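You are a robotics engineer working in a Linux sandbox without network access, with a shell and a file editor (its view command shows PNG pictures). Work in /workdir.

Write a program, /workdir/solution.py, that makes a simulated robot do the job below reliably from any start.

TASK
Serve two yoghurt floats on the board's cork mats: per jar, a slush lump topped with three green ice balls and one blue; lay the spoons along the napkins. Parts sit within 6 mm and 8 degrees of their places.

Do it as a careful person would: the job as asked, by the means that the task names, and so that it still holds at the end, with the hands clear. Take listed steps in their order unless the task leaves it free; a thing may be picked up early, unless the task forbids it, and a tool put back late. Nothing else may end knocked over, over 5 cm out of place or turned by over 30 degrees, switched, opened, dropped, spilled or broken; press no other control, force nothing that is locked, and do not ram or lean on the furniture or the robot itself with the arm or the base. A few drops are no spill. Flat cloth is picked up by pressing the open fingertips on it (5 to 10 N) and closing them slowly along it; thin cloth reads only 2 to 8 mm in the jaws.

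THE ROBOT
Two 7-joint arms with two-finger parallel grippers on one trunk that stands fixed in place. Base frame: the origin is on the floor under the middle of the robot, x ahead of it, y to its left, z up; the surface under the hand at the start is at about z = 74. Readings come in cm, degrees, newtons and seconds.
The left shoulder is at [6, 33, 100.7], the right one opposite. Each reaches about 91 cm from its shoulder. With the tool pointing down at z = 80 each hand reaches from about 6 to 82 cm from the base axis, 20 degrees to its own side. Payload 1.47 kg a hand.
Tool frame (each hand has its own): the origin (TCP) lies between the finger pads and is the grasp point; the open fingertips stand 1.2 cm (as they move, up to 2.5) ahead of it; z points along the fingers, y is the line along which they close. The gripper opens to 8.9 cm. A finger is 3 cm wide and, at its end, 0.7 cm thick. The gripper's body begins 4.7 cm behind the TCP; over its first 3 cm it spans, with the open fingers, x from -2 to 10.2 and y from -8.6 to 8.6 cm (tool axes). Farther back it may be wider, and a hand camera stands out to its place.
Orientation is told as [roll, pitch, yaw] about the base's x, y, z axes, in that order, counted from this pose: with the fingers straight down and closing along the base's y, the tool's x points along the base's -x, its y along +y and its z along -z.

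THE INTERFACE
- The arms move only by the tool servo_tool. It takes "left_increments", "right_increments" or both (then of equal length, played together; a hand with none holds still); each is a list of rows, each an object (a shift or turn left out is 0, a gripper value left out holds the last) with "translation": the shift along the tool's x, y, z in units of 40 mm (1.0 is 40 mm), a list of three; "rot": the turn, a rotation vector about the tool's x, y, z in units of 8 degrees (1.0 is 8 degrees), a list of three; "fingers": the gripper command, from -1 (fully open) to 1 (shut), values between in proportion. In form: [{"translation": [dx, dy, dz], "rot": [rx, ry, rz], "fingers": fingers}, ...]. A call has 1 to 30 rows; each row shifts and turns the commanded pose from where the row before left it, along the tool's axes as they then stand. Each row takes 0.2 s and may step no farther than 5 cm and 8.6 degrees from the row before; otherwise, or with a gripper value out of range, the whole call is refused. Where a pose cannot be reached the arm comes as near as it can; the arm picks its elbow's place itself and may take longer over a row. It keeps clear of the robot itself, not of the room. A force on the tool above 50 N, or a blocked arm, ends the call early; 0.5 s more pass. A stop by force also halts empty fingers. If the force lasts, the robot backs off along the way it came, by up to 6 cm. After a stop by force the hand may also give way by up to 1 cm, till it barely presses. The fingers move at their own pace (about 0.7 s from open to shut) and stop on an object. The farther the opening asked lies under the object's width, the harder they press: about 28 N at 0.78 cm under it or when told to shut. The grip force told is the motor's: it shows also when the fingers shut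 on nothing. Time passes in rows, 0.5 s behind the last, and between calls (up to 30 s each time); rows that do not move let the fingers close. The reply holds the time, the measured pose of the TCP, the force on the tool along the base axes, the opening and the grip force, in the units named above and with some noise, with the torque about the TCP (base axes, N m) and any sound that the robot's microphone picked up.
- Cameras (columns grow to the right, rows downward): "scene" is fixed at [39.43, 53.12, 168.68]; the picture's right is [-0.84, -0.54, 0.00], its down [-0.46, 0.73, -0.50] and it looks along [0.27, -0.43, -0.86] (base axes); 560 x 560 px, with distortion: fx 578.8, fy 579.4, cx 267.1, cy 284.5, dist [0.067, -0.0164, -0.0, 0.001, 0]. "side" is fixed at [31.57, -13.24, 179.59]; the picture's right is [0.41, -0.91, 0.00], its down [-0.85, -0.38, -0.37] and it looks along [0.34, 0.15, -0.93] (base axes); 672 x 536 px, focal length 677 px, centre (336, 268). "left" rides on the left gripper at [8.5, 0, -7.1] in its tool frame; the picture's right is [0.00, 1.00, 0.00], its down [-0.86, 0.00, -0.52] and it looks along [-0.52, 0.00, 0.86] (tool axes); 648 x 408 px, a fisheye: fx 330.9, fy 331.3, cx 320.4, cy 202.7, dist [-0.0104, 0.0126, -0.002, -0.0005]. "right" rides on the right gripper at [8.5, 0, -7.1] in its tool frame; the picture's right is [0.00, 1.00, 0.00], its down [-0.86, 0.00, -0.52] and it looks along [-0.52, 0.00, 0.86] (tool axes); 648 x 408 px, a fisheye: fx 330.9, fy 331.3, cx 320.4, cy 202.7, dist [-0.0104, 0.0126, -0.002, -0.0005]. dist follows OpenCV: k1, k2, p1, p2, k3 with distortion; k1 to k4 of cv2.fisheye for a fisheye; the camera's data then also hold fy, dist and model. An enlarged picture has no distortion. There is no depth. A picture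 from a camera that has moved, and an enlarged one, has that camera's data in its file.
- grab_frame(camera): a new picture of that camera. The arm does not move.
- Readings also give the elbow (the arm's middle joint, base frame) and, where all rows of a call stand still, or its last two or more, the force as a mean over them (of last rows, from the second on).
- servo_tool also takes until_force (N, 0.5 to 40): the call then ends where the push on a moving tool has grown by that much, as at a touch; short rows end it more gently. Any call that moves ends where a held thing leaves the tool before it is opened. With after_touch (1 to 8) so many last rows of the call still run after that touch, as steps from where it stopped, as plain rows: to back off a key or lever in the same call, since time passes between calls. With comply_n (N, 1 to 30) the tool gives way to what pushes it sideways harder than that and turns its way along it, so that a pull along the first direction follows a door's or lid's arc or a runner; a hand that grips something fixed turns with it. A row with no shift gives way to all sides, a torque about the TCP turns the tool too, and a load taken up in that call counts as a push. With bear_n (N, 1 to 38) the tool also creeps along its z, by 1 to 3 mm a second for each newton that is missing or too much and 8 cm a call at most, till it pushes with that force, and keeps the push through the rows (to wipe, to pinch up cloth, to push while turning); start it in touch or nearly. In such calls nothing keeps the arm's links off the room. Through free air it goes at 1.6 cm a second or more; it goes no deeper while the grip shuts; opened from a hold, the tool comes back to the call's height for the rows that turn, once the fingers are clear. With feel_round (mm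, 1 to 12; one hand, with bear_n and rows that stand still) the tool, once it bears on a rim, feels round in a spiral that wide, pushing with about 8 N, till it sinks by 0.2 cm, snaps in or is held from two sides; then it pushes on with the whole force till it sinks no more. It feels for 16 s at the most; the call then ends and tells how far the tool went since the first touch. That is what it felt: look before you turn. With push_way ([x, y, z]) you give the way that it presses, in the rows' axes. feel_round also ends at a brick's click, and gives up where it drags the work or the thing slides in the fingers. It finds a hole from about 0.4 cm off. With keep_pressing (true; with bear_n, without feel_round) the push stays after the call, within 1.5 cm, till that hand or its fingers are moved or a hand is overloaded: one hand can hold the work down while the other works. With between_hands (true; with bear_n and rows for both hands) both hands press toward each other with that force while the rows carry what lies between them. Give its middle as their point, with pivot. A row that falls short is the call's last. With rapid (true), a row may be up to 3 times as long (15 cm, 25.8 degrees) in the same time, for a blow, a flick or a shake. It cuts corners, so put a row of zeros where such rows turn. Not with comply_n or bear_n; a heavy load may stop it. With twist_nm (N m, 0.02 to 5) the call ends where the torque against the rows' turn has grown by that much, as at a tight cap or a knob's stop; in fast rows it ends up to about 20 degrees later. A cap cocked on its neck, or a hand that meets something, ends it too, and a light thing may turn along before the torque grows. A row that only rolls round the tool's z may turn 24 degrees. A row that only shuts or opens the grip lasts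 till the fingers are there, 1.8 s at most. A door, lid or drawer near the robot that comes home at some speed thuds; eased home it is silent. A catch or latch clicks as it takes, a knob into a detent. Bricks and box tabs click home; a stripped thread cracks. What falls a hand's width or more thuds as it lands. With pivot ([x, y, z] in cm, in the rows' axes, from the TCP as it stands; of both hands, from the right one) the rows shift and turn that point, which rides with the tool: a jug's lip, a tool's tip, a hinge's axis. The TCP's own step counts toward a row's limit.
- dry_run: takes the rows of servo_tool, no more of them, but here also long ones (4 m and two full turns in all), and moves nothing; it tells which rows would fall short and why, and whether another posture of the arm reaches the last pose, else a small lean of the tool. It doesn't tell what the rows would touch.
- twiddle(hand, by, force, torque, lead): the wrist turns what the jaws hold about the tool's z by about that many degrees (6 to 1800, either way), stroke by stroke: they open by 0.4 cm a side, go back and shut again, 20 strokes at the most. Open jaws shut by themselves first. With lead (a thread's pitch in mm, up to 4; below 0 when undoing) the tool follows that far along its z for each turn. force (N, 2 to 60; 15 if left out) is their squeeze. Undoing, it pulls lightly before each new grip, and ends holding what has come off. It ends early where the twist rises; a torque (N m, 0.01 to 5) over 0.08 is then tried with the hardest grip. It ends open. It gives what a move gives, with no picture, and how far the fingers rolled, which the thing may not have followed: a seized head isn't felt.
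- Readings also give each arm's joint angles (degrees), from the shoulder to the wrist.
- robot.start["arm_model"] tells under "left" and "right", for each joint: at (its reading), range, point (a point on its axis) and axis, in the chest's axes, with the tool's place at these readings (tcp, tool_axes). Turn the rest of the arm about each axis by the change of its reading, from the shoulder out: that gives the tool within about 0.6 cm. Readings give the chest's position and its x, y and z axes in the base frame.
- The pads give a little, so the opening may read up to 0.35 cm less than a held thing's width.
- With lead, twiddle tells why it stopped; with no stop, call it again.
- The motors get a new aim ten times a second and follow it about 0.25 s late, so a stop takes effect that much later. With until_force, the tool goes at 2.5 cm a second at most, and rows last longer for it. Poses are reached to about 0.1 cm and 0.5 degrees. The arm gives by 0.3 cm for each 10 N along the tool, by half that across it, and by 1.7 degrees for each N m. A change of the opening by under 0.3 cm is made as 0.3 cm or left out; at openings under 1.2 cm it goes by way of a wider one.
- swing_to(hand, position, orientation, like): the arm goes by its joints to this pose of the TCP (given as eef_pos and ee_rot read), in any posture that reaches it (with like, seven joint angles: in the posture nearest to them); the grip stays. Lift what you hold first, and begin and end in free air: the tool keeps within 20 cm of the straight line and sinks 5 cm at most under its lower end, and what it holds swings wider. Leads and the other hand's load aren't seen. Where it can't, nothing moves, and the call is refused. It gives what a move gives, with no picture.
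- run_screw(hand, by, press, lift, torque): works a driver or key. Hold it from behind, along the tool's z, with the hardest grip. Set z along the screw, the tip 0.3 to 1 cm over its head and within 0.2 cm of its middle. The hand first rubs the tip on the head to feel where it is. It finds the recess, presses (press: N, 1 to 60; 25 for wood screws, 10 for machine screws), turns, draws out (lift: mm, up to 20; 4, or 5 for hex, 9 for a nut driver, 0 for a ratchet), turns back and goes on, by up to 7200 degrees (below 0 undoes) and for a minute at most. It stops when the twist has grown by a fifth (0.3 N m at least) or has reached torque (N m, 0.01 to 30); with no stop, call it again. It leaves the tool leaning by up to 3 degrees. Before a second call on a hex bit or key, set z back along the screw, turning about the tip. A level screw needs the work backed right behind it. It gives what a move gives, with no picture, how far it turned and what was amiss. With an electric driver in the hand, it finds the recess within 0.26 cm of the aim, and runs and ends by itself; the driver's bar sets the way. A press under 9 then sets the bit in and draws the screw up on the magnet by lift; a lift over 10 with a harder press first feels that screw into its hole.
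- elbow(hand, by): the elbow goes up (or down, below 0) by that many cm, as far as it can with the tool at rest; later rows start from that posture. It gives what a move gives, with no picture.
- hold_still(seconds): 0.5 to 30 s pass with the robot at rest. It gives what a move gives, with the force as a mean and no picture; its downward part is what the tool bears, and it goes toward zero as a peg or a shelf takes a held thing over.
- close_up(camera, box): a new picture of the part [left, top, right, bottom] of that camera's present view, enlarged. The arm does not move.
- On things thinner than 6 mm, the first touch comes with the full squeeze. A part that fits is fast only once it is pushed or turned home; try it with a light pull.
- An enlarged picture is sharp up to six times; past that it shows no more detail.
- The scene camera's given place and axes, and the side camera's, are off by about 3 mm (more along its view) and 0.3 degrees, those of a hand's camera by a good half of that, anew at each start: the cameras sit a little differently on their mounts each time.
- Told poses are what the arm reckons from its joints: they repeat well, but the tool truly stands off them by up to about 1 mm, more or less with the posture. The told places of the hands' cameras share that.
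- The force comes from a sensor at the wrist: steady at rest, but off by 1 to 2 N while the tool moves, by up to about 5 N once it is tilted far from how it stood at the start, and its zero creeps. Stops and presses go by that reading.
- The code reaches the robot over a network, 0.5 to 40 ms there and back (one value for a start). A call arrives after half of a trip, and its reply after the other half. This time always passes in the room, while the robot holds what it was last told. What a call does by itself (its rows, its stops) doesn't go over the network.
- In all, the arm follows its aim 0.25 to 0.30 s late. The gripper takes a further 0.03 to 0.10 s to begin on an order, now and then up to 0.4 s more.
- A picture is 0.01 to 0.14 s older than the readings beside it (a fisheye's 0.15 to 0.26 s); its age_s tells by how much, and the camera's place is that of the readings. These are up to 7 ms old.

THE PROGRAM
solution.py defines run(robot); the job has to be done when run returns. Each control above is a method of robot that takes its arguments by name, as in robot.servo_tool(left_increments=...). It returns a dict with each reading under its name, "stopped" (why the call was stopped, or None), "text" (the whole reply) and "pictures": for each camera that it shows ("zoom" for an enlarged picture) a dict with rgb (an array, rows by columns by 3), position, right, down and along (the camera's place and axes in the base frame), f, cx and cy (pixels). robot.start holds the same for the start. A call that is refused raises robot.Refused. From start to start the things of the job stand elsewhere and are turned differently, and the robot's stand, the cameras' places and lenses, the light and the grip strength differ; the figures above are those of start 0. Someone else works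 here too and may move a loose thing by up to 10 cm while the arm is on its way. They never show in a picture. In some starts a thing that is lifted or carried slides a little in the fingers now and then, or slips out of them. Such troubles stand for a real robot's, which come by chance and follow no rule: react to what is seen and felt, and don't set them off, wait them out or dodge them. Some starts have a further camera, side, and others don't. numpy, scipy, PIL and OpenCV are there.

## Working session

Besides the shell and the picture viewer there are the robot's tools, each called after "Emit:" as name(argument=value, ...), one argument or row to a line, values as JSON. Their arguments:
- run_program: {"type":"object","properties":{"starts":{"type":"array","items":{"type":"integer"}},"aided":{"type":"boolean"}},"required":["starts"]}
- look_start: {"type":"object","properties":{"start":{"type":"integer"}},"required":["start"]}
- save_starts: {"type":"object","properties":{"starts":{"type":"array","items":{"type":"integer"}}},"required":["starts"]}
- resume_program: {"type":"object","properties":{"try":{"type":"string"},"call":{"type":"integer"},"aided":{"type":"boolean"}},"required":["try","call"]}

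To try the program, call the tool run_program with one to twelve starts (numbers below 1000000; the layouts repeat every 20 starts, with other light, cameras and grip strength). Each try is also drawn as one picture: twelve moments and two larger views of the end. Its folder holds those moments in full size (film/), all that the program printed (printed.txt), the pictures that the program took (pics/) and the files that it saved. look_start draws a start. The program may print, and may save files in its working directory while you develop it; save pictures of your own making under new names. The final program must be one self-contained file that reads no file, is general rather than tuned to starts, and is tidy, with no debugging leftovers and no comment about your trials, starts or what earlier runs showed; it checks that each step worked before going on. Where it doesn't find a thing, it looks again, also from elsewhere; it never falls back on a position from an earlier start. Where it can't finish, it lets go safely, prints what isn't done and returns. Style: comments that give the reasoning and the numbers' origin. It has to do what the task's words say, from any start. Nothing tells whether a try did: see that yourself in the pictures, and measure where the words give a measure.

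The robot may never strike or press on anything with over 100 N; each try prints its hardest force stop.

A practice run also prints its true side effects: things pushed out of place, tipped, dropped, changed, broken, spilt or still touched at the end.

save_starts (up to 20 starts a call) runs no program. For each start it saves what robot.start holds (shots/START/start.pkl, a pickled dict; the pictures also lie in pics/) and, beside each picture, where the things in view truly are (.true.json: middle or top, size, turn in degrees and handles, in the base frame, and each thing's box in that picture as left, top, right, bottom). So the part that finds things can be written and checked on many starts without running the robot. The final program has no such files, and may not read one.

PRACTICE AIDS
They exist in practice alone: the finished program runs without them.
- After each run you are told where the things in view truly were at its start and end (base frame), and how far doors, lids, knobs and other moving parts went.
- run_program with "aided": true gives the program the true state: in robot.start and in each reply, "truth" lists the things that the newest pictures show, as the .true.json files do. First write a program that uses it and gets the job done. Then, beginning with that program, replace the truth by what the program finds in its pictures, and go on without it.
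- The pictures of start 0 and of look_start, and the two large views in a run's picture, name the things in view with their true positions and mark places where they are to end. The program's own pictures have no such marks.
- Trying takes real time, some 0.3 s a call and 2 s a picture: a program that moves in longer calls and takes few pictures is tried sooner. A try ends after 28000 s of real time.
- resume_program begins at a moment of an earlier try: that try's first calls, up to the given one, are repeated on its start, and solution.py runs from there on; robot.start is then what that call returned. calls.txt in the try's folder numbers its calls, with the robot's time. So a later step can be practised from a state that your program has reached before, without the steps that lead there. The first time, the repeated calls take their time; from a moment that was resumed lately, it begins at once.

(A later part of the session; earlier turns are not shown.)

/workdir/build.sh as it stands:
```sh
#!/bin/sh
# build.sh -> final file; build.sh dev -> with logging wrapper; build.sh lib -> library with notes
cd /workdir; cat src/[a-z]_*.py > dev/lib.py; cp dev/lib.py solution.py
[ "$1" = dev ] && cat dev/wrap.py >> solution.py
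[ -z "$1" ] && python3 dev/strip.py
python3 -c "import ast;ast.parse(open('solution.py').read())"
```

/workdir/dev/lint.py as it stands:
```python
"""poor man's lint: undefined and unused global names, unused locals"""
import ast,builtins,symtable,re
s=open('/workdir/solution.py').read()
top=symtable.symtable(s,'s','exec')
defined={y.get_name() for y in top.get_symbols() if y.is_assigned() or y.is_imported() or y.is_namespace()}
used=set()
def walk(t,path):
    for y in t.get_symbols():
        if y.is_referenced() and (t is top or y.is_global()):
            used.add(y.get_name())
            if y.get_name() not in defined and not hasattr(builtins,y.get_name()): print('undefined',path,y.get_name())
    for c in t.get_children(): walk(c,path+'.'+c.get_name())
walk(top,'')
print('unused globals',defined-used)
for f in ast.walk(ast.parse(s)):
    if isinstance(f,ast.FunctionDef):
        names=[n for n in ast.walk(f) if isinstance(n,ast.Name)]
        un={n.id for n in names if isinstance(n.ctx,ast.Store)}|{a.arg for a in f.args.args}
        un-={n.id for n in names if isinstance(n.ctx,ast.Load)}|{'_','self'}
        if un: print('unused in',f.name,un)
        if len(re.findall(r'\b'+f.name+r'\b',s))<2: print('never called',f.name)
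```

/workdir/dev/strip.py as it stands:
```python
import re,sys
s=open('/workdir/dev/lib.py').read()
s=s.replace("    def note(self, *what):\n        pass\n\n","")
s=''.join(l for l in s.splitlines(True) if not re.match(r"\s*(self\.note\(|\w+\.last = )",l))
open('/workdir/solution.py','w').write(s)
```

```bash
cd /workdir; ./build.sh; python3 dev/lint.py; md5sum solution.py; sed -n 1,420p solution.py
```

```text
unused globals {'run'}
unused in jar {'view'}
unused in spoon {'view'}
unused in board {'view'}
unused in rest {'view'}
unused in card {'view'}
72f2b594ca273bfa6024cdb9f687570a  solution.py
"""Serve two yoghurt floats as the instruction card on the table shows them.

Order: jars onto the cork mats, a slush lump into each, four ice balls onto each lump, spoons
onto the napkins.  Everything is found with the two hand cameras.  Lengths are in cm, angles in
degrees, forces in N; a place is [x, y, z, yaw] of a thing's middle in the base frame.
"""
import contextlib
import itertools
from dataclasses import dataclass

import cv2
import numpy as np
from scipy import ndimage, optimize
from scipy.spatial.transform import Rotation

# ---------------------------------------------------------------------------------------------
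# The things, with their sizes as measured in rectified pictures.

TABLE = 74.0                  # height of the table top
UP = np.array([0.0, 0.0, 1.0])
HEADINGS = np.arange(0.0, 360.0, 15.0)
BALLS = ("green", "blue")
KINDS = ("jar", "lump", *BALLS, "spoon")
RADIUS = {"jar": 4.05, "lump": 2.48, "green": 1.2, "blue": 1.2, "spoon": 7.1}
HALF = {"jar": 4.6, "lump": 1.3, "green": 1.2, "blue": 1.2, "spoon": 0.5}    # half the height
RIM, MOUTH = 3.2, 3.08        # radius of a jar's rim: its middle and its inside
LUMP_EDGES = (0.35, 0.9)      # radii of a lump's edges, round its flat underside and its top
LUMP_IN_JAR = 0.1             # a lump's middle rests this far above its jar's middle
# A spoon's own axes: u across it, v toward its bowl.  Boxes are (u0, u1, v0, v1).
HANDLE = (-0.52, 0.52, -7.1, 1.65)
BOWL = (-1.25, 1.25, 3.5, 6.9)
BOWL_MIDDLE = np.array([0.0, (BOWL[2] + BOWL[3]) / 2, 0.0])
BOWL_RADII = np.array([BOWL[1], (BOWL[3] - BOWL[2]) / 2, 0.0])
MID_HANDLE = (HANDLE[2] + HANDLE[3]) / 2
GRIPS = MID_HANDLE + np.array([-2.6, -1.3, 0.0, 1.3, 2.6])    # the v at which it may be held
# The spoons' rest has their axes; its place is the top of its foot.  A handle lies in two forks.
REST = (-4.5, 4.5, -4.3, 4.3)
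FORKS = [(u - 1.2, u + 1.2, v - 0.5, v + 0.5) for u in (-2.6, 2.6) for v in (-3.5, 3.05)]
REST_TOP, SADDLE, FORK_TOP = TABLE + 0.8, TABLE + 1.6, TABLE + 2.2
LOW_TOP = TABLE + 0.9         # the top of the dish and of the mould
# The board's own axes: u along it toward the napkin at its end, v across; its place is its top.
BOARD = (-16.0, 16.0, -7.0, 7.0)
BOARD_TOP = TABLE + 1.7
MATS, MAT_RADIUS, MAT_DEPTH = (-11.0, 5.0), 3.45, 0.5
NAPKINS = [(u - 2.0, u + 2.0, -6.4, 6.4) for u in (-3.0, 13.0)]
# The card's plan view shows the balls in a square round the jar's axis, blue toward +u and -v.
# Given are each ball's direction from the axis, and where it waits till the last one is in.
TOPPING = (("green", 135.0, 135.0), ("green", 45.0, 51.0), ("green", 225.0, 219.0),
           ("blue", -45.0, -45.0))
TOPPING_RADIUS = 1.73         # four 2.4 cm balls that all but touch
AT_WALL = 2.05                # a ball this far from the jar's axis lies against the glass
# The card stands on a foot 42 wide and leans back; its place is the middle of that foot, with
# u pointing behind it.
CARD_HALF, CARD_HEIGHT, CARD_LEAN = 21.0, 26.0, 28.0


class Trouble(Exception):
    """A step went otherwise than planned: the hands are cleared and the table is looked over."""


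class OutOfReach(Trouble):
    """A move fell short, with the arm stretched out or a joint at its end."""


@dataclass(eq=False)
class Thing:
    kind: str
    place: np.ndarray
    served: bool = False
    tilt: float = 0.0         # if it has fallen badly; a lump's yaw is then the way its top faces

    def beside(self, points):
        """Level distance of points from the thing."""
        u, v, z = np.moveaxis(to_own(self.place, points), -1, 0)
        if self.kind == "spoon":
            return np.minimum(outside(HANDLE, u, v), outside(BOWL, u, v))
        if self.kind == "jar":    # it narrows from its belly to its rim
            return np.hypot(u, v) - np.interp(z, (-0.6, HALF["jar"]), (RADIUS["jar"], RIM + 0.15))
        return np.hypot(u, v) - RADIUS[self.kind]


def unit(degrees):
    """Level direction(s) as 3-vectors."""
    a = np.radians(degrees)
    return np.stack([np.cos(a), np.sin(a), 0.0 * a], -1)


def wrap(degrees):
    return (degrees + 180.0) % 360.0 - 180.0


def apart(a, b):
    """Level distance between two places."""
    return float(np.hypot(a[0] - b[0], a[1] - b[1]))


def direction(start, points):
    """Level direction from a place to the point(s)."""
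    d = np.asarray(points)[..., :2] - start[:2]
    return np.degrees(np.arctan2(d[..., 1], d[..., 0]))


def axes_of(place):
    return np.array([unit(place[3]), unit(place[3] + 90.0), [0.0, 0.0, 1.0]])


def to_room(place, points):
    return place[:3] + np.asarray(points) @ axes_of(place)


def to_own(place, points):
    return (np.asarray(points) - place[:3]) @ axes_of(place).T


def outside(box, u, v):
    """Distance of (u, v) from a box, below zero within it."""
    du, dv = np.maximum(box[0] - u, u - box[1]), np.maximum(box[2] - v, v - box[3])
    return corner(du, dv)


def over_box(place, box, points):
    """The same for points of the room and a box in the own axes of a place."""
    own = to_own(place, points)
    return outside(box, own[..., 0], own[..., 1])


def corner(a, b):
    """Signed distance from a corner, given the signed distances from its two faces."""
    return np.hypot(np.maximum(a, 0.0), np.maximum(b, 0.0)) + np.minimum(np.maximum(a, b), 0.0)


def combinations(*choices):
    """Every way to take one number from each of the choices, as the rows of an array."""
    return np.array(list(itertools.product(*choices)))


def block(xs, ys, zs, step=0.8):
    """Points along the twelve edges of a box."""
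    lines = [np.linspace(a, b, 2 + int(abs(b - a) / step)) for a, b in (xs, ys, zs)]
    points = combinations(*lines)
    on_face = (points == points.min(0)) | (points == points.max(0))
    return points[on_face.sum(1) >= 2]


def skin(kind):
    """Points on a thing's surface, in its own axes."""
    if kind == "spoon":
        return np.vstack([block(box[:2], box[2:], (-0.5, 0.5)) for box in (HANDLE, BOWL)])
    ring = RADIUS[kind] * unit(np.arange(0.0, 360.0, 15.0))
    return np.vstack([ring * size + [0.0, 0.0, height * HALF[kind]]
                      for size, height in ((0.75, -1.0), (1.0, -0.5), (1.0, 0.4), (0.83, 1.0))])


# ---------------------------------------------------------------------------------------------
# Arms.  A pose is [x, y, z, heading, tilt, roll]: the heading is the way the hand's camera
# stands out from the tool, the tilt swings the fingers toward that heading about their closing
# line (which so stays level), and the roll tips the closing line.

HANDS = ("left", "right")
SIDE = {"left": 1.0, "right": -1.0}
OPEN = 8.9                    # widest opening of the jaws
PAD = 1.55                    # half the width of a finger pad
TRAVEL = 90.0                 # TCP height at which the hand and a held lump clear a served jar


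def tool_axes(pose):
    """The tool's x, y, z axes as matrix columns, for one pose or an array of poses."""
    pose = np.asarray(pose, float)
    angles = np.stack([pose[..., 5], -pose[..., 4], pose[..., 3]], -1).reshape(-1, 3)
    turned = Rotation.from_euler("xyz", angles, degrees=True).as_matrix()
    return turned.reshape(pose.shape[:-1] + (3, 3)) * [1.0, -1.0, -1.0]


def pose_with(point, in_tool, heading, tilt, roll=0.0):
    """The pose(s) with the tool-frame point in_tool at the given point of the room."""
    poses = np.stack(np.broadcast_arrays(0.0, 0.0, 0.0, heading, tilt, roll), -1)
    poses[..., :3] = point - np.einsum("...ij,...j->...i", tool_axes(poses), in_tool)
    return poses


def carried(poses, cloud):
    """Where a cloud of tool-frame points is at each of the poses."""
    return poses[:, None, :3] + np.einsum("nij,pj->npi", tool_axes(poses), cloud)


def shifted(pose, by):
    return pose + np.r_[by, 0.0, 0.0, 0.0]


def raised(pose, z=TRAVEL):
    return shifted(pose, [0.0, 0.0, max(z - pose[2], 0.0)])


def drawn_back(pose, by):
    return shifted(pose, -by * tool_axes(pose)[:, 2])


def tip(gap):
    """How far the fingertips stand ahead of the TCP: they swing on 5.5 cm links, from 1.2 cm
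    when fully open to 2.5 cm when nearly shut."""
    return np.sqrt(5.5 ** 2 - (gap / 2 - 0.9) ** 2) - 3.0


def gripper(gap):
    """The gripper's convex parts as clouds of tool-frame points, from the fingertips back."""
    g, t = gap / 2, tip(gap)
    knee = np.array([0.0, np.interp(gap, (1.0, 7.7), (5.6, 8.3)),
                     -np.interp(gap, (1.0, 5.0, 7.7), (4.0, 5.0, 6.2))])
    link = block((-0.7, 0.7), (g + 1.0, g + 3.0), (t - 5.5, t - 6.5))
    finger = [block((-PAD, PAD), (g, g + 0.7), (t, t - 3.8)),
              block((-0.75, 0.75), (g + 0.7, g + 1.35), (t - 0.85, t - 4.2)),
              block((-1.4, 1.4), (g, g + 1.7), (t - 3.6, t - 5.4)),
              np.vstack([link, knee + block((-0.7, 0.7), (-0.8, 0.0), (0.0, -1.0))])]
    body = [block((-2.3, 2.3), (-5.2, 5.2), (-4.7, -9.0), 1.6),
            block((-5.6, 3.7), (-4.3, 4.3), (-8.3, -15.5), 2.5),
            block((7.5, 11.1), (-1.6, 1.6), (-6.6, -9.9), 1.2)]       # the camera
    return finger + [part * [1.0, -1.0, 1.0] for part in finger] + body


class Arm:
    """One arm: what it can reach, and moves between poses."""

    def __init__(self, link, hand):
        self.link, self.hand = link, hand
        model = link.robot.start["arm_model"][hand]
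        joints = np.array(model["point"]) + link.reading["chest position"]
        self.shoulder = joints[0]
        upper, fore = (np.linalg.norm(joints[a] - joints[b]) for a, b in ((3, 0), (4, 3)))
        self.span = upper + fore
        # The wrist's middle lies behind the TCP and off the tool's axis, to any side.
        along = np.array(model["tool_axes"][2])
        wrist = np.array(model["tcp"]) - model["point"][4]
        self.wrist_back = wrist @ along
        self.wrist_side = np.linalg.norm(wrist - self.wrist_back * along)
        self.home = np.array([32.0, SIDE[hand] * 48.0, 100.0, 0.0, 0.0, 0.0])
        self.aim = None
        self.sync()

    def bearing(self, point):
        """Direction from the shoulder to the point(s): the heading with the last joint midway."""
        return direction(self.shoulder, point)

    def read(self, name):
        return self.link.reading[f"{self.hand}_{name}"]

    @property
    def gap(self):
        return self.read("finger_gap")

    def measured(self):
        """The pose as read, its heading counted through as the last joint stands."""
        roll, pitch, yaw = self.read("ee_rot")
        place = np.array(self.read("eef_pos"))
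        if self.aim is None:
            near = self.bearing(place) + SIDE[self.hand] * self.read("joint angles")[6]
        else:
            near = self.aim[3]
        return np.r_[place, near + wrap(yaw + 180.0 - near), pitch, -roll]

    def sync(self):
        """Go on from the measured pose, so that small offsets never add up."""
        self.aim = self.measured()

    def slack(self, poses):
        """Reach to spare (cm) at each pose; below zero it is out of the arm's range."""
        poses = np.asarray(poses)
        along = tool_axes(poses)[..., 2]
        flange = poses[..., :3] - self.wrist_back * along
        d = flange - self.shoulder
        axial = (d * along).sum(-1)
        radial = np.linalg.norm(d - axial[..., None] * along, axis=-1)
        stretch = np.hypot(axial, radial - self.wrist_side)
        # The last joint ends at 175 degrees; 25 are kept for the elbow's own swing.
        twist = 150.0 - np.abs(poses[..., 3] - self.bearing(flange))
        # Near the shoulder the elbow folds up and the first joint would have to whip round.
        folded = np.minimum(stretch - 22.0, np.hypot(d[..., 0], d[..., 1]) - 17.0)
        return np.minimum(np.minimum(self.span - 0.8 - stretch, folded), twist / 5.0)

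    def rows(self, poses, gap=None):
        """Servo rows that lead through the poses, each in the axes of the one before."""
        rows, last = [], self.aim
        for pose in poses:
            axes = tool_axes(last)
            turn = Rotation.from_matrix(axes.T @ tool_axes(pose)).as_rotvec(degrees=True)
            rows.append({"translation": (axes.T @ (pose[:3] - last[:3]) / 4.0).tolist(),
                         "rot": (turn / 8.0).tolist()})
            last = pose
        if gap is not None:
            rows[0]["fingers"] = float(np.clip(1.0 - 2.0 * gap / OPEN, -1.0, 1.0))
        return rows

    def steps(self, way, step):
        """The waypoints cut into rows of at most step cm and 8 degrees, eased at each end."""
        poses, last = [], self.aim
        for goal in way:
            d = goal - last
            length = max(np.linalg.norm(d[:3]) / step, np.abs(d[3:]).sum() / 8.0)
            if length > 1e-3:
                count = np.arange(1.0, np.ceil(length) + 3)
                speed = np.minimum(np.minimum(count, count[::-1]) / 3.0, 1.0)
                poses += [last + d * s for s in np.cumsum(speed) / speed.sum()]
            last = goal
        return poses or [last]

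    def play(self, poses, gap=None, **options):
        """Run the poses as rows; returns why that was stopped, or None."""
        return self.link.play({self: poses}, gap, **options)

    def move(self, *way, step=4.0, gap=None):
        return self.play(self.steps(way, step), gap)

    def rise(self, z):
        """Go straight up to that height, as nearly as the joints allow."""
        for _ in range(12):
            with contextlib.suppress(OutOfReach):
                self.move(raised(self.aim, z), step=2.0)
                return

    def askew(self):
        """Whether the elbow has wandered so far round that the first joint may meet its end, or
        the wrist has flipped, which costs 15 cm of reach."""
        angles = self.read("joint angles")
        return not -20.0 < angles[2] < 80.0 or abs(angles[4]) > 90.0 or angles[5] < 0.0

    def swing_home(self):
        """Go home by the joints, which brings the elbow back up over the line to the hand."""
        if self.aim[2] < TRAVEL + 4.0:            # on its way, the tool may sink by 5 cm
            raise Trouble(f"the {self.hand} hand is too low to swing home")
        self.link.reading = self.link.robot.swing_to(
            hand=self.hand, position=self.home[:3].tolist(), orientation=[0.0, 0.0, 180.0],
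            like=[-45.0, -37.0, 14.0, 143.0, 8.0, 73.0, -38.0])
        self.aim = None
        self.sync()

    def feel(self, goal, force, step):
        """Move in a line until the push grows by force; returns True if something was met."""
        count = max(1, int(np.ceil(np.linalg.norm(goal[:3] - self.aim[:3]) / step)))
        poses = np.linspace(self.aim, goal, count + 1)[1:]
        return self.play(list(poses), until_force=force) is not None

    def grip(self, gap):
        """Set the opening; the still rows behind it cover the gripper's late start."""
        self.play([self.aim] * 3, gap)

    def settle(self):
        """Let the arm come to rest: it follows 0.3 s late and pictures are up to 0.3 s old."""
        self.link.reading = self.link.robot.hold_still(seconds=0.5)
        self.sync()

    def trim(self, pose):
        """Come to rest at the pose more exactly than one move does, which misses by 0.1 cm."""
        self.settle()
        for _ in range(3):
            if apart(self.aim, pose) > 0.04:
                self.play([pose])
                self.settle()


class Link:
    """The robot's controls, with the newest readings."""

    def __init__(self, robot):
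        self.robot, self.reading = robot, robot.start

    def play(self, ways, gap=None, **options):
        """Lead each arm through its poses, all at once; returns why that was stopped, or None."""
        count = max(len(way) for way in ways.values())
        for first in range(0, count, 30):
            parts = {arm: (way + way[-1:] * count)[first:min(first + 30, count)]
                     for arm, way in ways.items()}
            rows = {f"{arm.hand}_increments": arm.rows(part, gap) for arm, part in parts.items()}
            self.reading = self.robot.servo_tool(**rows, **options)
            stopped, short = self.reading["stopped"], "out of reach" in self.reading["text"]
            for arm, part in parts.items():
                arm.aim = part[-1]
                if stopped or short:
                    arm.sync()
            if stopped:
                return stopped
            if short:
                raise OutOfReach("an arm fell short of its aim")
        return None


# ---------------------------------------------------------------------------------------------
# Pictures.  Colours are log ratios to green, less those of the table, which takes the camera's
# cast out.  Measured so (red, blue): green ball (-.03, -.43), blue ball (-.20, .08), yoghurt and
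# slush (.17, -.25), spoon handle (.28, -.38), board (.41, -.30), paper (.12, -.10).

CAMERA = np.array([8.5, 0.0, -7.1])       # a hand camera's place in the tool frame
LAMPS = unit(210.0)                       # the room is lit from behind the robot's right shoulder
CELL = 0.25                               # side of a cell of the maps of the table
MAP_X, MAP_Y = np.meshgrid(np.arange(18.0, 100.0, CELL), np.arange(-70.0, 70.0, CELL),
                           indexing="ij")


def level(z):
    """The maps' cells as points at the height z."""
    return np.stack([MAP_X, MAP_Y, np.full_like(MAP_X, z)], -1)


def cells(points):
    """Map indices of points."""
    index = np.rint((points[..., :2] - [MAP_X[0, 0], MAP_Y[0, 0]]) / CELL).astype(int)
    index = np.clip(index, 0, np.array(MAP_X.shape) - 1)
    return index[..., 0], index[..., 1]


class View:
    """One picture of a hand camera, with the parts that the gripper covers marked as unseen."""

    def __init__(self, picture, pose, gap):
        self.picture, self.pose, self.gap = picture, pose, gap
        self.axes = np.array([picture["right"], picture["down"], picture["along"]])
        self.eye = np.array(picture["position"], float)
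        self.rgb = cv2.GaussianBlur(np.asarray(picture["rgb"], np.float32), (0, 0), 0.7)
        self.chroma = np.log(self.rgb[..., ::2] + 8.0) - np.log(self.rgb[..., 1:2] + 8.0)
        self.maps = {"light": self.rgb.mean(2) / 150.0,        # the table reads about 150
                     "burnt": np.float32(self.rgb.max(2) > 248)}
        rows, columns = np.indices(self.rgb.shape[:2])
```

Emit:
run_program(
  starts=[3000,3001,3002,3003,3004,3005,3006,3007,3008,3009],
)

```text
start 3000: the program ran to its end; ended at 1205 s after 775 calls; force stops 0; side effects: none; picture: runs/071_start3000/film.png
truly, at the start (base frame, cm): serving board middle [72.7, 3.4, 74.9], turned 95.0 degrees; glass jar middle [70.4, 43.0, 78.6], turned -114.0 degrees; slush lump middle [56.8, 40.8, 75.7], turned -79.0 degrees; float spoon middle [76.9, -18.6, 76.1], turned -97.0 degrees; green ice ball middle [54.2, 3.0, 75.2], turned 37.0 degrees; green ice ball middle [52.5, -37.7, 75.2], turned 174.0 degrees; green ice ball middle [57.3, -3.5, 75.2], turned 18.0 degrees; blue ice ball middle [52.1, -6.5, 75.2], turned -139.0 degrees; glass jar middle [55.7, 18.6, 78.6], turned -150.0 degrees; slush lump middle [58.3, 33.0, 75.7], turned -79.0 degrees; float spoon middle [76.2, -23.8, 76.1], turned -97.0 degrees; green ice ball middle [59.5, 7.4, 75.2], turned 148.0 degrees; green ice ball middle [59.8, -10.2, 75.2], turned 175.0 degrees; green ice ball middle [66.6, -39.6, 75.2], turned -160.0 degrees; blue ice ball middle [40.4, -5.1, 75.2], turned -157.0 degrees; slush dish middle [57.6, 36.9, 74.4], turned -79.0 degrees
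truly, at the end (base frame, cm): serving board middle [72.7, 3.4, 74.9], turned 95.0 degrees; glass jar middle [72.3, 8.4, 79.8], turned -144.0 degrees; slush lump middle [72.4, 8.6, 79.9], turned -108.0 degrees; float spoon middle [71.4, 16.4, 76.2], turned 96.0 degrees; green ice ball middle [71.1, 6.9, 82.4], turned 54.0 degrees; green ice ball middle [72.4, -6.4, 82.4], turned -175.0 degrees; green ice ball middle [72.5, -9.0, 82.4], turned -4.0 degrees; blue ice ball middle [74.8, -6.2, 82.4], turned -154.0 degrees; glass jar middle [73.7, -7.4, 79.8], turned -180.0 degrees; slush lump middle [73.5, -7.5, 79.9], turned -94.0 degrees; float spoon middle [73.0, 0.6, 76.2], turned 95.0 degrees; green ice ball middle [70.7, 9.4, 82.4], turned 162.0 degrees; green ice ball middle [73.7, 7.0, 82.4], turned -154.0 degrees; green ice ball middle [75.1, -8.8, 82.4], turned -149.0 degrees; blue ice ball middle [73.4, 9.6, 82.4], turned -127.0 degrees; slush dish middle [57.6, 36.9, 74.4], turned -79.0 degrees
Looking again: the spoon is not in the fingers.
Looking again: the spoon is not in the fingers.
Both floats are served.

start 3001: the program ran to its end; ended at 1023 s after 675 calls; force stops 0; side effects: none; picture: runs/071_start3001/film.png
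truly, at the start (base frame, cm): serving board middle [55.6, 6.2, 74.9], turned -85.0 degrees; glass jar middle [70.2, 34.4, 78.6], turned 3.0 degrees; slush lump middle [52.7, 38.7, 75.7], turned -94.0 degrees; float spoon middle [80.7, -15.7, 76.1], turned -92.0 degrees; green ice ball middle [64.8, -33.3, 75.2], turned -31.0 degrees; green ice ball middle [71.1, -4.5, 75.2], turned -13.0 degrees; green ice ball middle [67.4, -25.3, 75.2], turned 138.0 degrees; blue ice ball middle [42.5, -10.8, 75.2], turned 172.0 degrees; glass jar middle [72.3, 20.5, 78.6], turned 60.0 degrees; slush lump middle [52.1, 30.7, 75.7], turned -94.0 degrees; float spoon middle [80.5, -20.9, 76.1], turned -92.0 degrees; green ice ball middle [70.4, 4.5, 75.2], turned -37.0 degrees; green ice ball middle [69.7, -11.7, 75.2], turned 26.0 degrees; green ice ball middle [70.1, -16.8, 75.2], turned -82.0 degrees; blue ice ball middle [77.5, -35.0, 75.2], turned -4.0 degrees; slush dish middle [52.4, 34.7, 74.4], turned -94.0 degrees
truly, at the end (base frame, cm): serving board middle [55.6, 6.2, 74.9], turned -85.0 degrees; glass jar middle [54.6, 17.1, 79.8], turned -12.0 degrees; slush lump middle [54.6, 17.2, 79.9], turned -126.0 degrees; float spoon middle [57.0, -6.8, 76.2], turned -84.0 degrees; green ice ball middle [55.8, 18.4, 82.4], turned 22.0 degrees; green ice ball middle [54.9, 2.4, 82.4], turned -10.0 degrees; green ice ball middle [56.1, 16.0, 82.4], turned -179.0 degrees; blue ice ball middle [53.5, 15.8, 82.4], turned -173.0 degrees; glass jar middle [56.2, 1.1, 79.8], turned 45.0 degrees; slush lump middle [56.1, 1.1, 79.9], turned -125.0 degrees; float spoon middle [55.6, 9.2, 76.2], turned -84.0 degrees; green ice ball middle [53.2, 18.2, 82.4], turned -18.0 degrees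; green ice ball middle [57.3, 2.4, 82.4], turned -5.0 degrees; green ice ball middle [57.6, 0.0, 82.4], turned -72.0 degrees; blue ice ball middle [55.2, -0.2, 82.4], turned 26.0 degrees; slush dish middle [52.4, 34.7, 74.4], turned -94.0 degrees
Both floats are served.

start 3002: the program ran to its end; ended at 1434 s after 903 calls; force stops 0; side effects: none; picture: runs/071_start3002/film.png
truly, at the start (base frame, cm): serving board middle [65.3, 1.7, 74.9], turned -178.0 degrees; glass jar middle [61.3, 22.7, 78.6], turned -53.0 degrees; slush lump middle [37.6, 32.0, 75.7], turned -77.0 degrees; float spoon middle [75.5, -23.3, 76.1], turned -91.0 degrees; green ice ball middle [77.5, -10.5, 75.2], turned 55.0 degrees; green ice ball middle [69.7, -9.8, 75.2], turned 2.0 degrees; green ice ball middle [45.1, -33.2, 75.2], turned 90.0 degrees; blue ice ball middle [44.3, -4.3, 75.2], turned 120.0 degrees; glass jar middle [74.4, 24.4, 78.6], turned -44.0 degrees; slush lump middle [39.4, 24.2, 75.7], turned -77.0 degrees; float spoon middle [75.3, -28.5, 76.1], turned -91.0 degrees; green ice ball middle [46.1, -8.8, 75.2], turned -169.0 degrees; green ice ball middle [39.4, 10.9, 75.2], turned 152.0 degrees; green ice ball middle [41.2, -19.3, 75.2], turned -64.0 degrees; blue ice ball middle [62.8, -11.1, 75.2], turned 61.0 degrees; ice ball mould middle [55.5, -24.0, 74.4], turned -90.0 degrees
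truly, at the end (base frame, cm): serving board middle [65.3, 1.7, 74.9], turned -178.0 degrees; glass jar middle [76.3, 2.1, 79.8], turned -114.0 degrees; slush lump middle [60.3, 1.4, 79.9], turned -152.0 degrees; float spoon middle [52.2, 1.2, 76.2], turned -178.0 degrees; green ice ball middle [61.5, 2.6, 82.4], turned 74.0 degrees; green ice ball middle [59.0, 0.2, 82.4], turned 0.0 degrees; green ice ball middle [61.6, 0.2, 82.4], turned 119.0 degrees; blue ice ball middle [75.0, 3.3, 82.4], turned 134.0 degrees; glass jar middle [60.3, 1.5, 79.8], turned -75.0 degrees; slush lump middle [76.2, 1.9, 79.9], turned -36.0 degrees; float spoon middle [68.3, 1.6, 76.2], turned -178.0 degrees; green ice ball middle [77.5, 3.4, 82.4], turned -126.0 degrees; green ice ball middle [77.6, 0.7, 82.4], turned 155.0 degrees; green ice ball middle [75.2, 0.8, 82.4], turned -44.0 degrees; blue ice ball middle [59.0, 2.7, 82.4], turned 76.0 degrees; slush dish middle [38.5, 28.1, 74.4], turned -77.0 degrees
Looking again: the jar is not in the fingers.
Looking again: the jar is not in the fingers.
Looking again: the spoon is not in the fingers.
Both floats are served.

start 3003: the program ran to its end; ended at 1159 s after 759 calls; force stops 0; side effects: none; picture: runs/071_start3003/film.png
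truly, at the start (base frame, cm): serving board middle [59.8, 4.4, 74.9], turned -92.0 degrees; glass jar middle [60.1, 30.2, 78.6], turned -101.0 degrees; slush lump middle [43.6, 30.7, 75.7], turned -95.0 degrees; float spoon middle [73.1, -20.2, 76.1], turned -104.0 degrees; green ice ball middle [41.2, -13.8, 75.2], turned -170.0 degrees; green ice ball middle [34.8, -18.7, 75.2], turned -136.0 degrees; green ice ball middle [83.4, -5.8, 75.2], turned 91.0 degrees; blue ice ball middle [40.3, -36.3, 75.2], turned 58.0 degrees; glass jar middle [76.8, 26.4, 78.6], turned -22.0 degrees; slush lump middle [42.9, 22.7, 75.7], turned -95.0 degrees; float spoon middle [71.8, -25.2, 76.1], turned -104.0 degrees; green ice ball middle [70.5, -4.4, 75.2], turned -51.0 degrees; green ice ball middle [42.2, 7.1, 75.2], turned 115.0 degrees; green ice ball middle [73.2, 14.6, 75.2], turned -105.0 degrees; blue ice ball middle [75.6, -7.7, 75.2], turned -71.0 degrees; slush dish middle [43.2, 26.7, 74.4], turned -95.0 degrees
truly, at the end (base frame, cm): serving board middle [59.8, 4.4, 74.9], turned -92.0 degrees; glass jar middle [60.2, 15.4, 79.8], turned -116.0 degrees; slush lump middle [59.9, -0.5, 79.9], turned -143.0 degrees; float spoon middle [60.1, 7.6, 76.2], turned -91.0 degrees; green ice ball middle [59.0, 16.8, 82.4], turned -121.0 degrees; green ice ball middle [61.7, 16.8, 82.4], turned -90.0 degrees; green ice ball middle [58.5, 0.9, 82.4], turned 118.0 degrees; blue ice ball middle [59.0, 14.4, 82.4], turned 104.0 degrees; glass jar middle [59.8, -0.5, 79.8], turned -51.0 degrees; slush lump middle [60.1, 15.4, 79.9], turned -76.0 degrees; float spoon middle [59.6, -8.5, 76.2], turned -92.0 degrees; green ice ball middle [61.1, -1.8, 82.4], turned -8.0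 degrees; green ice ball middle [61.4, 14.2, 82.4], turned 126.0 degrees; green ice ball middle [61.2, 0.9, 82.4], turned -121.0 degrees; blue ice ball middle [58.6, -1.6, 82.4], turned -57.0 degrees; slush dish middle [43.2, 26.7, 74.4], turned -95.0 degrees
Looking again: the jar is not where it was.
Both floats are served.

start 3004: the program ran to its end; ended at 1096 s after 721 calls; force stops 0; side effects: none; picture: runs/071_start3004/film.png
truly, at the start (base frame, cm): serving board middle [62.7, -0.4, 74.9], turned -3.0 degrees; glass jar middle [83.6, 37.1, 78.6], turned -130.0 degrees; slush lump middle [66.5, 35.9, 75.7], turned -98.0 degrees; float spoon middle [75.3, -20.5, 76.1], turned -87.0 degrees; green ice ball middle [54.3, -11.9, 75.2], turned 166.0 degrees; green ice ball middle [78.0, -11.7, 75.2], turned 133.0 degrees; green ice ball middle [55.8, -41.9, 75.2], turned 132.0 degrees; blue ice ball middle [47.7, -31.1, 75.2], turned 34.0 degrees; glass jar middle [78.9, 17.9, 78.6], turned -110.0 degrees; slush lump middle [65.4, 28.0, 75.7], turned -98.0 degrees; float spoon middle [75.6, -25.7, 76.1], turned -87.0 degrees; green ice ball middle [43.6, -22.3, 75.2], turned -130.0 degrees; green ice ball middle [40.4, -11.9, 75.2], turned -21.0 degrees; green ice ball middle [83.5, -33.4, 75.2], turned -52.0 degrees; blue ice ball middle [49.3, -25.2, 75.2], turned 14.0 degrees; ice ball mould middle [60.5, -24.0, 74.4], turned -90.0 degrees
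truly, at the end (base frame, cm): serving board middle [62.7, -0.4, 74.9], turned -3.0 degrees; glass jar middle [67.7, -0.7, 79.8], turned -160.0 degrees; slush lump middle [51.6, 0.2, 79.9], turned -163.0 degrees; float spoon middle [59.8, -0.2, 76.2], turned -3.0 degrees; green ice ball middle [50.5, 1.5, 82.4], turned -179.0 degrees; green ice ball middle [66.2, -1.8, 82.4], turned 89.0 degrees; green ice ball middle [66.4, 0.7, 82.4], turned -180.0 degrees; blue ice ball middle [52.8, -1.0, 82.4], turned 61.0 degrees; glass jar middle [51.7, 0.3, 79.8], turned -126.0 degrees; slush lump middle [67.7, -0.8, 79.9], turned -137.0 degrees; float spoon middle [75.7, -0.9, 76.2], turned -3.0 degrees; green ice ball middle [52.9, 1.4, 82.4], turned -105.0 degrees; green ice ball middle [50.4, -0.9, 82.4], turned -25.0 degrees; green ice ball middle [69.0, 0.7, 82.4], turned -31.0 degrees; blue ice ball middle [68.7, -1.8, 82.4], turned 29.0 degrees
Looking again: the jar is not where it was.
Both floats are served.

start 3005: the program ran to its end; ended at 899 s after 626 calls; force stops 0; side effects: none; picture: runs/071_start3005/film.png
truly, at the start (base frame, cm): serving board middle [58.0, 5.0, 74.9], turned -90.0 degrees; glass jar middle [76.2, 30.7, 78.6], turned 118.0 degrees; slush lump middle [51.0, 37.1, 75.7], turned -96.0 degrees; float spoon middle [73.9, -23.3, 76.1], turned -95.0 degrees; green ice ball middle [70.8, 2.6, 75.2], turned 158.0 degrees; green ice ball middle [78.9, -33.7, 75.2], turned 3.0 degrees; green ice ball middle [45.5, -1.5, 75.2], turned -21.0 degrees; blue ice ball middle [58.3, -38.3, 75.2], turned -29.0 degrees; glass jar middle [45.3, 9.3, 78.6], turned -179.0 degrees; slush lump middle [50.3, 29.2,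 75.7], turned -96.0 degrees; float spoon middle [73.5, -28.4, 76.1], turned -95.0 degrees; green ice ball middle [42.6, -30.6, 75.2], turned -173.0 degrees; green ice ball middle [36.1, -21.4, 75.2], turned 99.0 degrees; green ice ball middle [42.1, -11.4, 75.2], turned -114.0 degrees; blue ice ball middle [35.7, -27.1, 75.2], turned -95.0 degrees; ice ball mould middle [55.5, -24.0, 74.4], turned -90.0 degrees
truly, at the end (base frame, cm): serving board middle [58.0, 5.0, 74.9], turned -90.0 degrees; glass jar middle [58.0, 0.0, 79.8], turned 88.0 degrees; slush lump middle [58.1, 16.0, 79.9], turned -132.0 degrees; float spoon middle [58.2, 8.2, 76.2], turned -89.0 degrees; green ice ball middle [59.5, -1.2, 82.4], turned 158.0 degrees; green ice ball middle [56.8, 1.4, 82.4], turned 95.0 degrees; green ice ball middle [59.4, 14.8, 82.4], turned 8.0 degrees; blue ice ball middle [56.9, -1.0, 82.4], turned 0.0 degrees; glass jar middle [58.0, 16.0, 79.8], turned -164.0 degrees; slush lump middle [58.1, 0.0, 79.9], turned -152.0 degrees; float spoon middle [58.2, -8.1, 76.2], turned -90.0 degrees; green ice ball middle [59.2, 1.2, 82.4], turned -144.0 degrees; green ice ball middle [59.3, 17.2, 82.4], turned 144.0 degrees; green ice ball middle [56.8, 17.5, 82.4], turned -81.0 degrees; blue ice ball middle [57.0, 14.9, 82.4], turned -50.0 degrees; slush dish middle [50.7, 33.1, 74.4], turned -96.0 degrees
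Both floats are served.

start 3006: the program ran to its end; ended at 1164 s after 791 calls; force stops 0; side effects: none; picture: runs/071_start3006/film.png
truly, at the start (base frame, cm): serving board middle [43.5, 2.9, 74.9], turned 10.0 degrees; glass jar middle [57.3, 41.9, 78.6], turned -148.0 degrees; slush lump middle [58.8, 28.7, 75.7], turned -54.0 degrees; float spoon middle [70.8, -23.1, 76.1], turned -81.0 degrees; green ice ball middle [66.9, -8.2, 75.2], turned -153.0 degrees; green ice ball middle [51.1, -11.8, 75.2], turned 31.0 degrees; green ice ball middle [33.7, -27.9, 75.2], turned -101.0 degrees; blue ice ball middle [48.9, -42.2, 75.2], turned 130.0 degrees; glass jar middle [75.9, 15.7, 78.6], turned 85.0 degrees; slush lump middle [63.5, 22.2, 75.7], turned -54.0 degrees; float spoon middle [71.6, -28.3, 76.1], turned -81.0 degrees; green ice ball middle [44.5, -21.5, 75.2], turned -67.0 degrees; green ice ball middle [51.4, -31.1, 75.7], turned -2.0 degrees; green ice ball middle [73.6, -14.5, 75.2], turned -90.0 degrees; blue ice ball middle [61.1, -46.8, 75.2], turned -144.0 degrees; ice ball mould middle [53.7, -28.8, 74.4], turned -86.0 degrees
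truly, at the end (base frame, cm): serving board middle [43.5, 2.9, 74.9], turned 10.0 degrees; glass jar middle [32.7, 1.0, 79.8], turned 152.0 degrees; slush lump middle [48.4, 3.9, 79.9], turned -117.0 degrees; float spoon middle [56.2, 5.4, 76.2], turned 10.0 degrees; green ice ball middle [31.7, -0.4, 82.4], turned -123.0 degrees; green ice ball middle [31.2, 2.0, 82.4], turned 34.0 degrees; green ice ball middle [33.6, 2.4, 82.4], turned -91.0 degrees; blue ice ball middle [49.8, 2.9, 82.4], turned 175.0 degrees; glass jar middle [48.4, 3.8, 79.8], turned 71.0 degrees; slush lump middle [32.6, 1.1, 79.9], turned -103.0 degrees; float spoon middle [40.5, 2.6, 76.2], turned 11.0 degrees; green ice ball middle [47.0, 4.8, 82.4], turned -22.0 degrees; green ice ball middle [47.2, 2.3, 82.4], turned 41.0 degrees; green ice ball middle [49.3, 5.2, 82.4], turned -63.0 degrees; blue ice ball middle [34.0, 0.0, 82.4], turned -84.0 degrees; ice ball mould middle [53.7, -28.8, 74.4], turned -86.0 degrees
Looking again: the jar is not where it was.
Both floats are served.

start 3007: the program ran to its end; ended at 965 s after 648 calls; force stops 0; side effects: none; picture: runs/071_start3007/film.png
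truly, at the start (base frame, cm): serving board middle [58.0, 10.0, 74.9], turned -90.0 degrees; glass jar middle [75.1, 45.6, 78.6], turned 17.0 degrees; slush lump middle [52.0, 44.0, 75.7], turned -80.0 degrees; float spoon middle [73.7, -20.1, 76.1], turned -98.0 degrees; green ice ball middle [47.2, -3.9, 75.2], turned -84.0 degrees; green ice ball middle [47.2, 19.7, 75.2], turned 46.0 degrees; green ice ball middle [42.7, -33.6, 75.2], turned -124.0 degrees; blue ice ball middle [44.6, -11.0, 75.2], turned -85.0 degrees; glass jar middle [72.2, 11.3, 78.6], turned -56.0 degrees; slush lump middle [53.4, 36.1, 75.7], turned -80.0 degrees; float spoon middle [73.0, -25.2, 76.1], turned -98.0 degrees; green ice ball middle [76.0, 2.3, 75.2], turned -157.0 degrees; green ice ball middle [44.6, -28.4, 75.2], turned 172.0 degrees; green ice ball middle [63.9, -34.3, 75.2], turned -8.0 degrees; blue ice ball middle [70.5, -1.0, 75.2], turned 173.0 degrees; ice ball mould middle [55.5, -19.0, 74.4], turned -90.0 degrees
truly, at the end (base frame, cm): serving board middle [58.0, 10.0, 74.9], turned -90.0 degrees; glass jar middle [58.1, 5.1, 79.8], turned -28.0 degrees; slush lump middle [58.0, 21.1, 79.9], turned -138.0 degrees; float spoon middle [58.2, 13.1, 76.2], turned -90.0 degrees; green ice ball middle [59.4, 22.4, 82.4], turned -85.0 degrees; green ice ball middle [59.5, 19.8, 82.4], turned 57.0 degrees; green ice ball middle [59.3, 3.9, 82.4], turned -94.0 degrees; blue ice ball middle [57.0, 19.8, 82.4], turned -55.0 degrees; glass jar middle [58.1, 21.0, 79.8], turned -56.0 degrees; slush lump middle [58.1, 5.0, 79.9], turned -106.0 degrees; float spoon middle [58.2, -3.0, 76.2], turned -90.0 degrees; green ice ball middle [56.7, 6.4, 82.4], turned -156.0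 degrees; green ice ball middle [59.3, 6.3, 82.4], turned 170.0 degrees; green ice ball middle [56.8, 22.5, 82.4], turned 41.0 degrees; blue ice ball middle [56.9, 4.0, 82.4], turned 173.0 degrees; slush dish middle [52.7, 40.0, 74.4], turned -80.0 degrees
Both floats are served.

start 3008: the program ran to its end; ended at 1001 s after 684 calls; force stops 0; side effects: none; picture: runs/071_start3008/film.png
truly, at the start (base frame, cm): serving board middle [58.0, -5.0, 74.9], turned -90.0 degrees; glass jar middle [69.2, 38.9, 78.6], turned -95.0 degrees; slush lump middle [55.0, 31.1, 75.7], turned -117.0 degrees; float spoon middle [70.1, -30.6, 76.1], turned -86.0 degrees; green ice ball middle [72.7, -43.7, 75.2], turned 72.0 degrees; green ice ball middle [34.9, -34.6, 75.2], turned -172.0 degrees; green ice ball middle [37.7, -3.8, 75.2], turned 130.0 degrees; blue ice ball middle [77.3, -8.9, 75.2], turned 167.0 degrees; glass jar middle [72.9, 11.5, 78.6], turned 125.0 degrees; slush lump middle [51.4, 23.9, 75.7], turned -117.0 degrees; float spoon middle [70.5, -35.7, 76.1], turned -86.0 degrees; green ice ball middle [45.3, -9.9, 75.2], turned -115.0 degrees; green ice ball middle [42.5, -34.1, 75.2], turned 149.0 degrees; green ice ball middle [43.9, -26.4, 75.2], turned 55.0 degrees; blue ice ball middle [73.2, -15.2, 75.2], turned 142.0 degrees; ice ball mould middle [55.5, -34.0, 74.4], turned -90.0 degrees
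truly, at the end (base frame, cm): serving board middle [58.0, -5.0, 74.9], turned -90.0 degrees; glass jar middle [58.0, 6.0, 79.8], turned -126.0 degrees; slush lump middle [57.8, 5.9, 79.9], turned -162.0 degrees; float spoon middle [58.1, -2.0, 76.2], turned -90.0 degrees; green ice ball middle [59.4, -11.3, 82.4], turned 89.0 degrees; green ice ball middle [56.8, -8.8, 82.4], turned -154.0 degrees; green ice ball middle [59.4, 4.8, 82.4], turned 138.0 degrees; blue ice ball middle [56.7, -11.2, 82.4], turned -178.0 degrees; glass jar middle [58.0, -10.0, 79.8], turned 94.0 degrees; slush lump middle [57.9, -9.9, 79.9], turned -146.0 degrees; float spoon middle [58.1, -17.9, 76.2], turned -90.0 degrees; green ice ball middle [59.2, 7.2, 82.4], turned -101.0 degrees; green ice ball middle [56.7, 7.2, 82.4], turned -164.0 degrees; green ice ball middle [59.3, -8.7, 82.4], turned 68.0 degrees; blue ice ball middle [57.0, 4.9, 82.4], turned 157.0 degrees; ice ball mould middle [55.5, -34.0, 74.4], turned -90.0 degrees
Both floats are served.

start 3009: the program ran to its end; ended at 958 s after 643 calls; force stops 0; side effects: none; picture: runs/071_start3009/film.png
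truly, at the start (base frame, cm): serving board middle [61.5, -1.6, 74.9], turned -97.0 degrees; glass jar middle [82.7, 17.2, 78.6], turned 86.0 degrees; slush lump middle [56.2, 30.4, 75.7], turned -125.0 degrees; float spoon middle [71.4, -26.4, 76.1], turned -87.0 degrees; green ice ball middle [39.4, -9.7, 75.2], turned -155.0 degrees; green ice ball middle [50.0, -44.8, 75.2], turned -50.0 degrees; green ice ball middle [31.0, -21.4, 75.2], turned 159.0 degrees; blue ice ball middle [49.7, 7.0, 75.2], turned -97.0 degrees; glass jar middle [84.1, 31.7, 78.6], turned 138.0 degrees; slush lump middle [51.7, 23.9, 75.7], turned -125.0 degrees; float spoon middle [71.6, -31.6, 76.1], turned -87.0 degrees; green ice ball middle [44.7, -18.5, 75.2], turned -91.0 degrees; green ice ball middle [76.0, -19.0, 75.2], turned 168.0 degrees; green ice ball middle [59.7, -43.2, 75.2], turned -35.0 degrees; blue ice ball middle [45.7, -34.8, 75.2], turned -89.0 degrees; slush dish middle [53.9, 27.1, 74.4], turned -125.0 degrees
truly, at the end (base frame, cm): serving board middle [61.5, -1.6, 74.9], turned -97.0 degrees; glass jar middle [60.9, -6.4, 79.8], turned 71.0 degrees; slush lump middle [62.6, 9.6, 79.9], turned -157.0 degrees; float spoon middle [60.2, -14.4, 76.2], turned -96.0 degrees; green ice ball middle [61.7, 10.9, 82.4], turned -128.0 degrees; green ice ball middle [62.5, -5.1, 82.4], turned -9.0 degrees; green ice ball middle [64.2, 10.5, 82.4], turned -156.0 degrees; blue ice ball middle [61.6, 8.5, 82.4], turned -98.0 degrees; glass jar middle [62.8, 9.5, 79.8], turned 108.0 degrees; slush lump middle [60.9, -6.1, 79.9], turned -141.0 degrees; float spoon middle [62.1, 1.5, 76.2], turned -96.0 degrees; green ice ball middle [64.2, 8.0, 82.4], turned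 -67.0 degrees; green ice ball middle [59.8, -4.9, 82.4], turned -180.0 degrees; green ice ball middle [62.2, -7.7, 82.4], turned 12.0 degrees; blue ice ball middle [59.7, -7.3, 82.4], turned -59.0 degrees; ice ball mould middle [55.5, -29.0, 74.4], turned -90.0 degrees
Both floats are served.
```

```bash
cd /workdir; ls runs/071_start3000 | head; cat runs/071_start3000/printed.txt; cat dev/sheet.py; cat dev/ev.py
```

```text
calls.txt
film
film.png
pics
printed.txt
solution.py
Looking again: the spoon is not in the fingers.
Looking again: the spoon is not in the fingers.
Both floats are served.
"""sheet.py RUN x y z [first last] : crops about a point from every picture taken from near above it"""
from d2 import *
run=sys.argv[1];p=np.array([float(a) for a in sys.argv[2:5]]);lo,hi=[int(a) for a in sys.argv[5:7]] or (0,99999)
R=float(os.environ.get('R',4.2));SZ=int(os.environ.get('SZ',200));N=1200//SZ
ims=[]
for f in sorted(glob.glob(f'/workdir/runs/{run}/pics/*.png'),key=lambda f:int(os.path.basename(f).split('_')[0])):
    k=int(os.path.basename(f).split('_')[0])
    if not lo<=k<=hi or k==0: continue
    pic=load(f)
    if np.hypot(*(np.array(pic['position'])-p)[:2])>float(os.environ.get('D',4)): continue
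    v=S.View(pic,np.zeros(6),8.8)
    g=np.stack(np.broadcast_arrays(p[0]+np.linspace(R,-R,SZ)[:,None],p[1]+np.linspace(R,-R,SZ),p[2]),-1)
    im=cv2.remap(np.asarray(pic['rgb'])[...,::-1].copy(),v.project(g),None,cv2.INTER_CUBIC)
    cv2.putText(im,str(k),(3,14),0,.5,(0,0,255),1);ims.append(im)
print(len(ims));ims=ims[:N*5]
while len(ims)%N: ims.append(ims[0]*0)
cv2.imwrite(os.environ.get('O','/tmp/a.png'),np.vstack([np.hstack(ims[i:i+N]) for i in range(0,len(ims),N)]))
"""ev.py RUN... : final errors from the last truth in log.json"""
from d2 import *
if __name__=='__main__':
  for run in sys.argv[1:]:
    log=json.load(open(run+'/log.json'));out=[];bad=False
    b=[truths(l,'board')[0] for l in log if truths(l,'board')][-1];b[2]=75.7
    for sl in S.recipe():
        g=S.to_room(b,np.array(sl.offset)+(sl.jar.offset if sl.jar else 0))
        for l in log[::-1]:
            c=[t for t in l['truth'] or [] if NAME.get(t['name'])==sl.kind and S.apart(t['centre'],g)<1.5]
            if c:
                t=min(c,key=lambda t:S.apart(t['centre'],g));e=np.linalg.norm(t['centre']-g);a=S.wrap(t['yaw']-b[3])
                tl=t['tilt'] if sl.kind not in S.BALLS else 0
                out.append(f"{sl.kind[0]}{e:.2f}"+(f"/{a:.0f}" if sl.kind=='spoon' else '')+(f"T{tl}" if tl>3 else ''))
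                bad|=e>0.6 or tl>8 or (sl.kind=='spoon' and abs(a)>8);break
        else: out.append(sl.kind[0]+'---');bad=True
    print(run.split('/')[-1],'BAD' if bad else 'ok ',*out)
```

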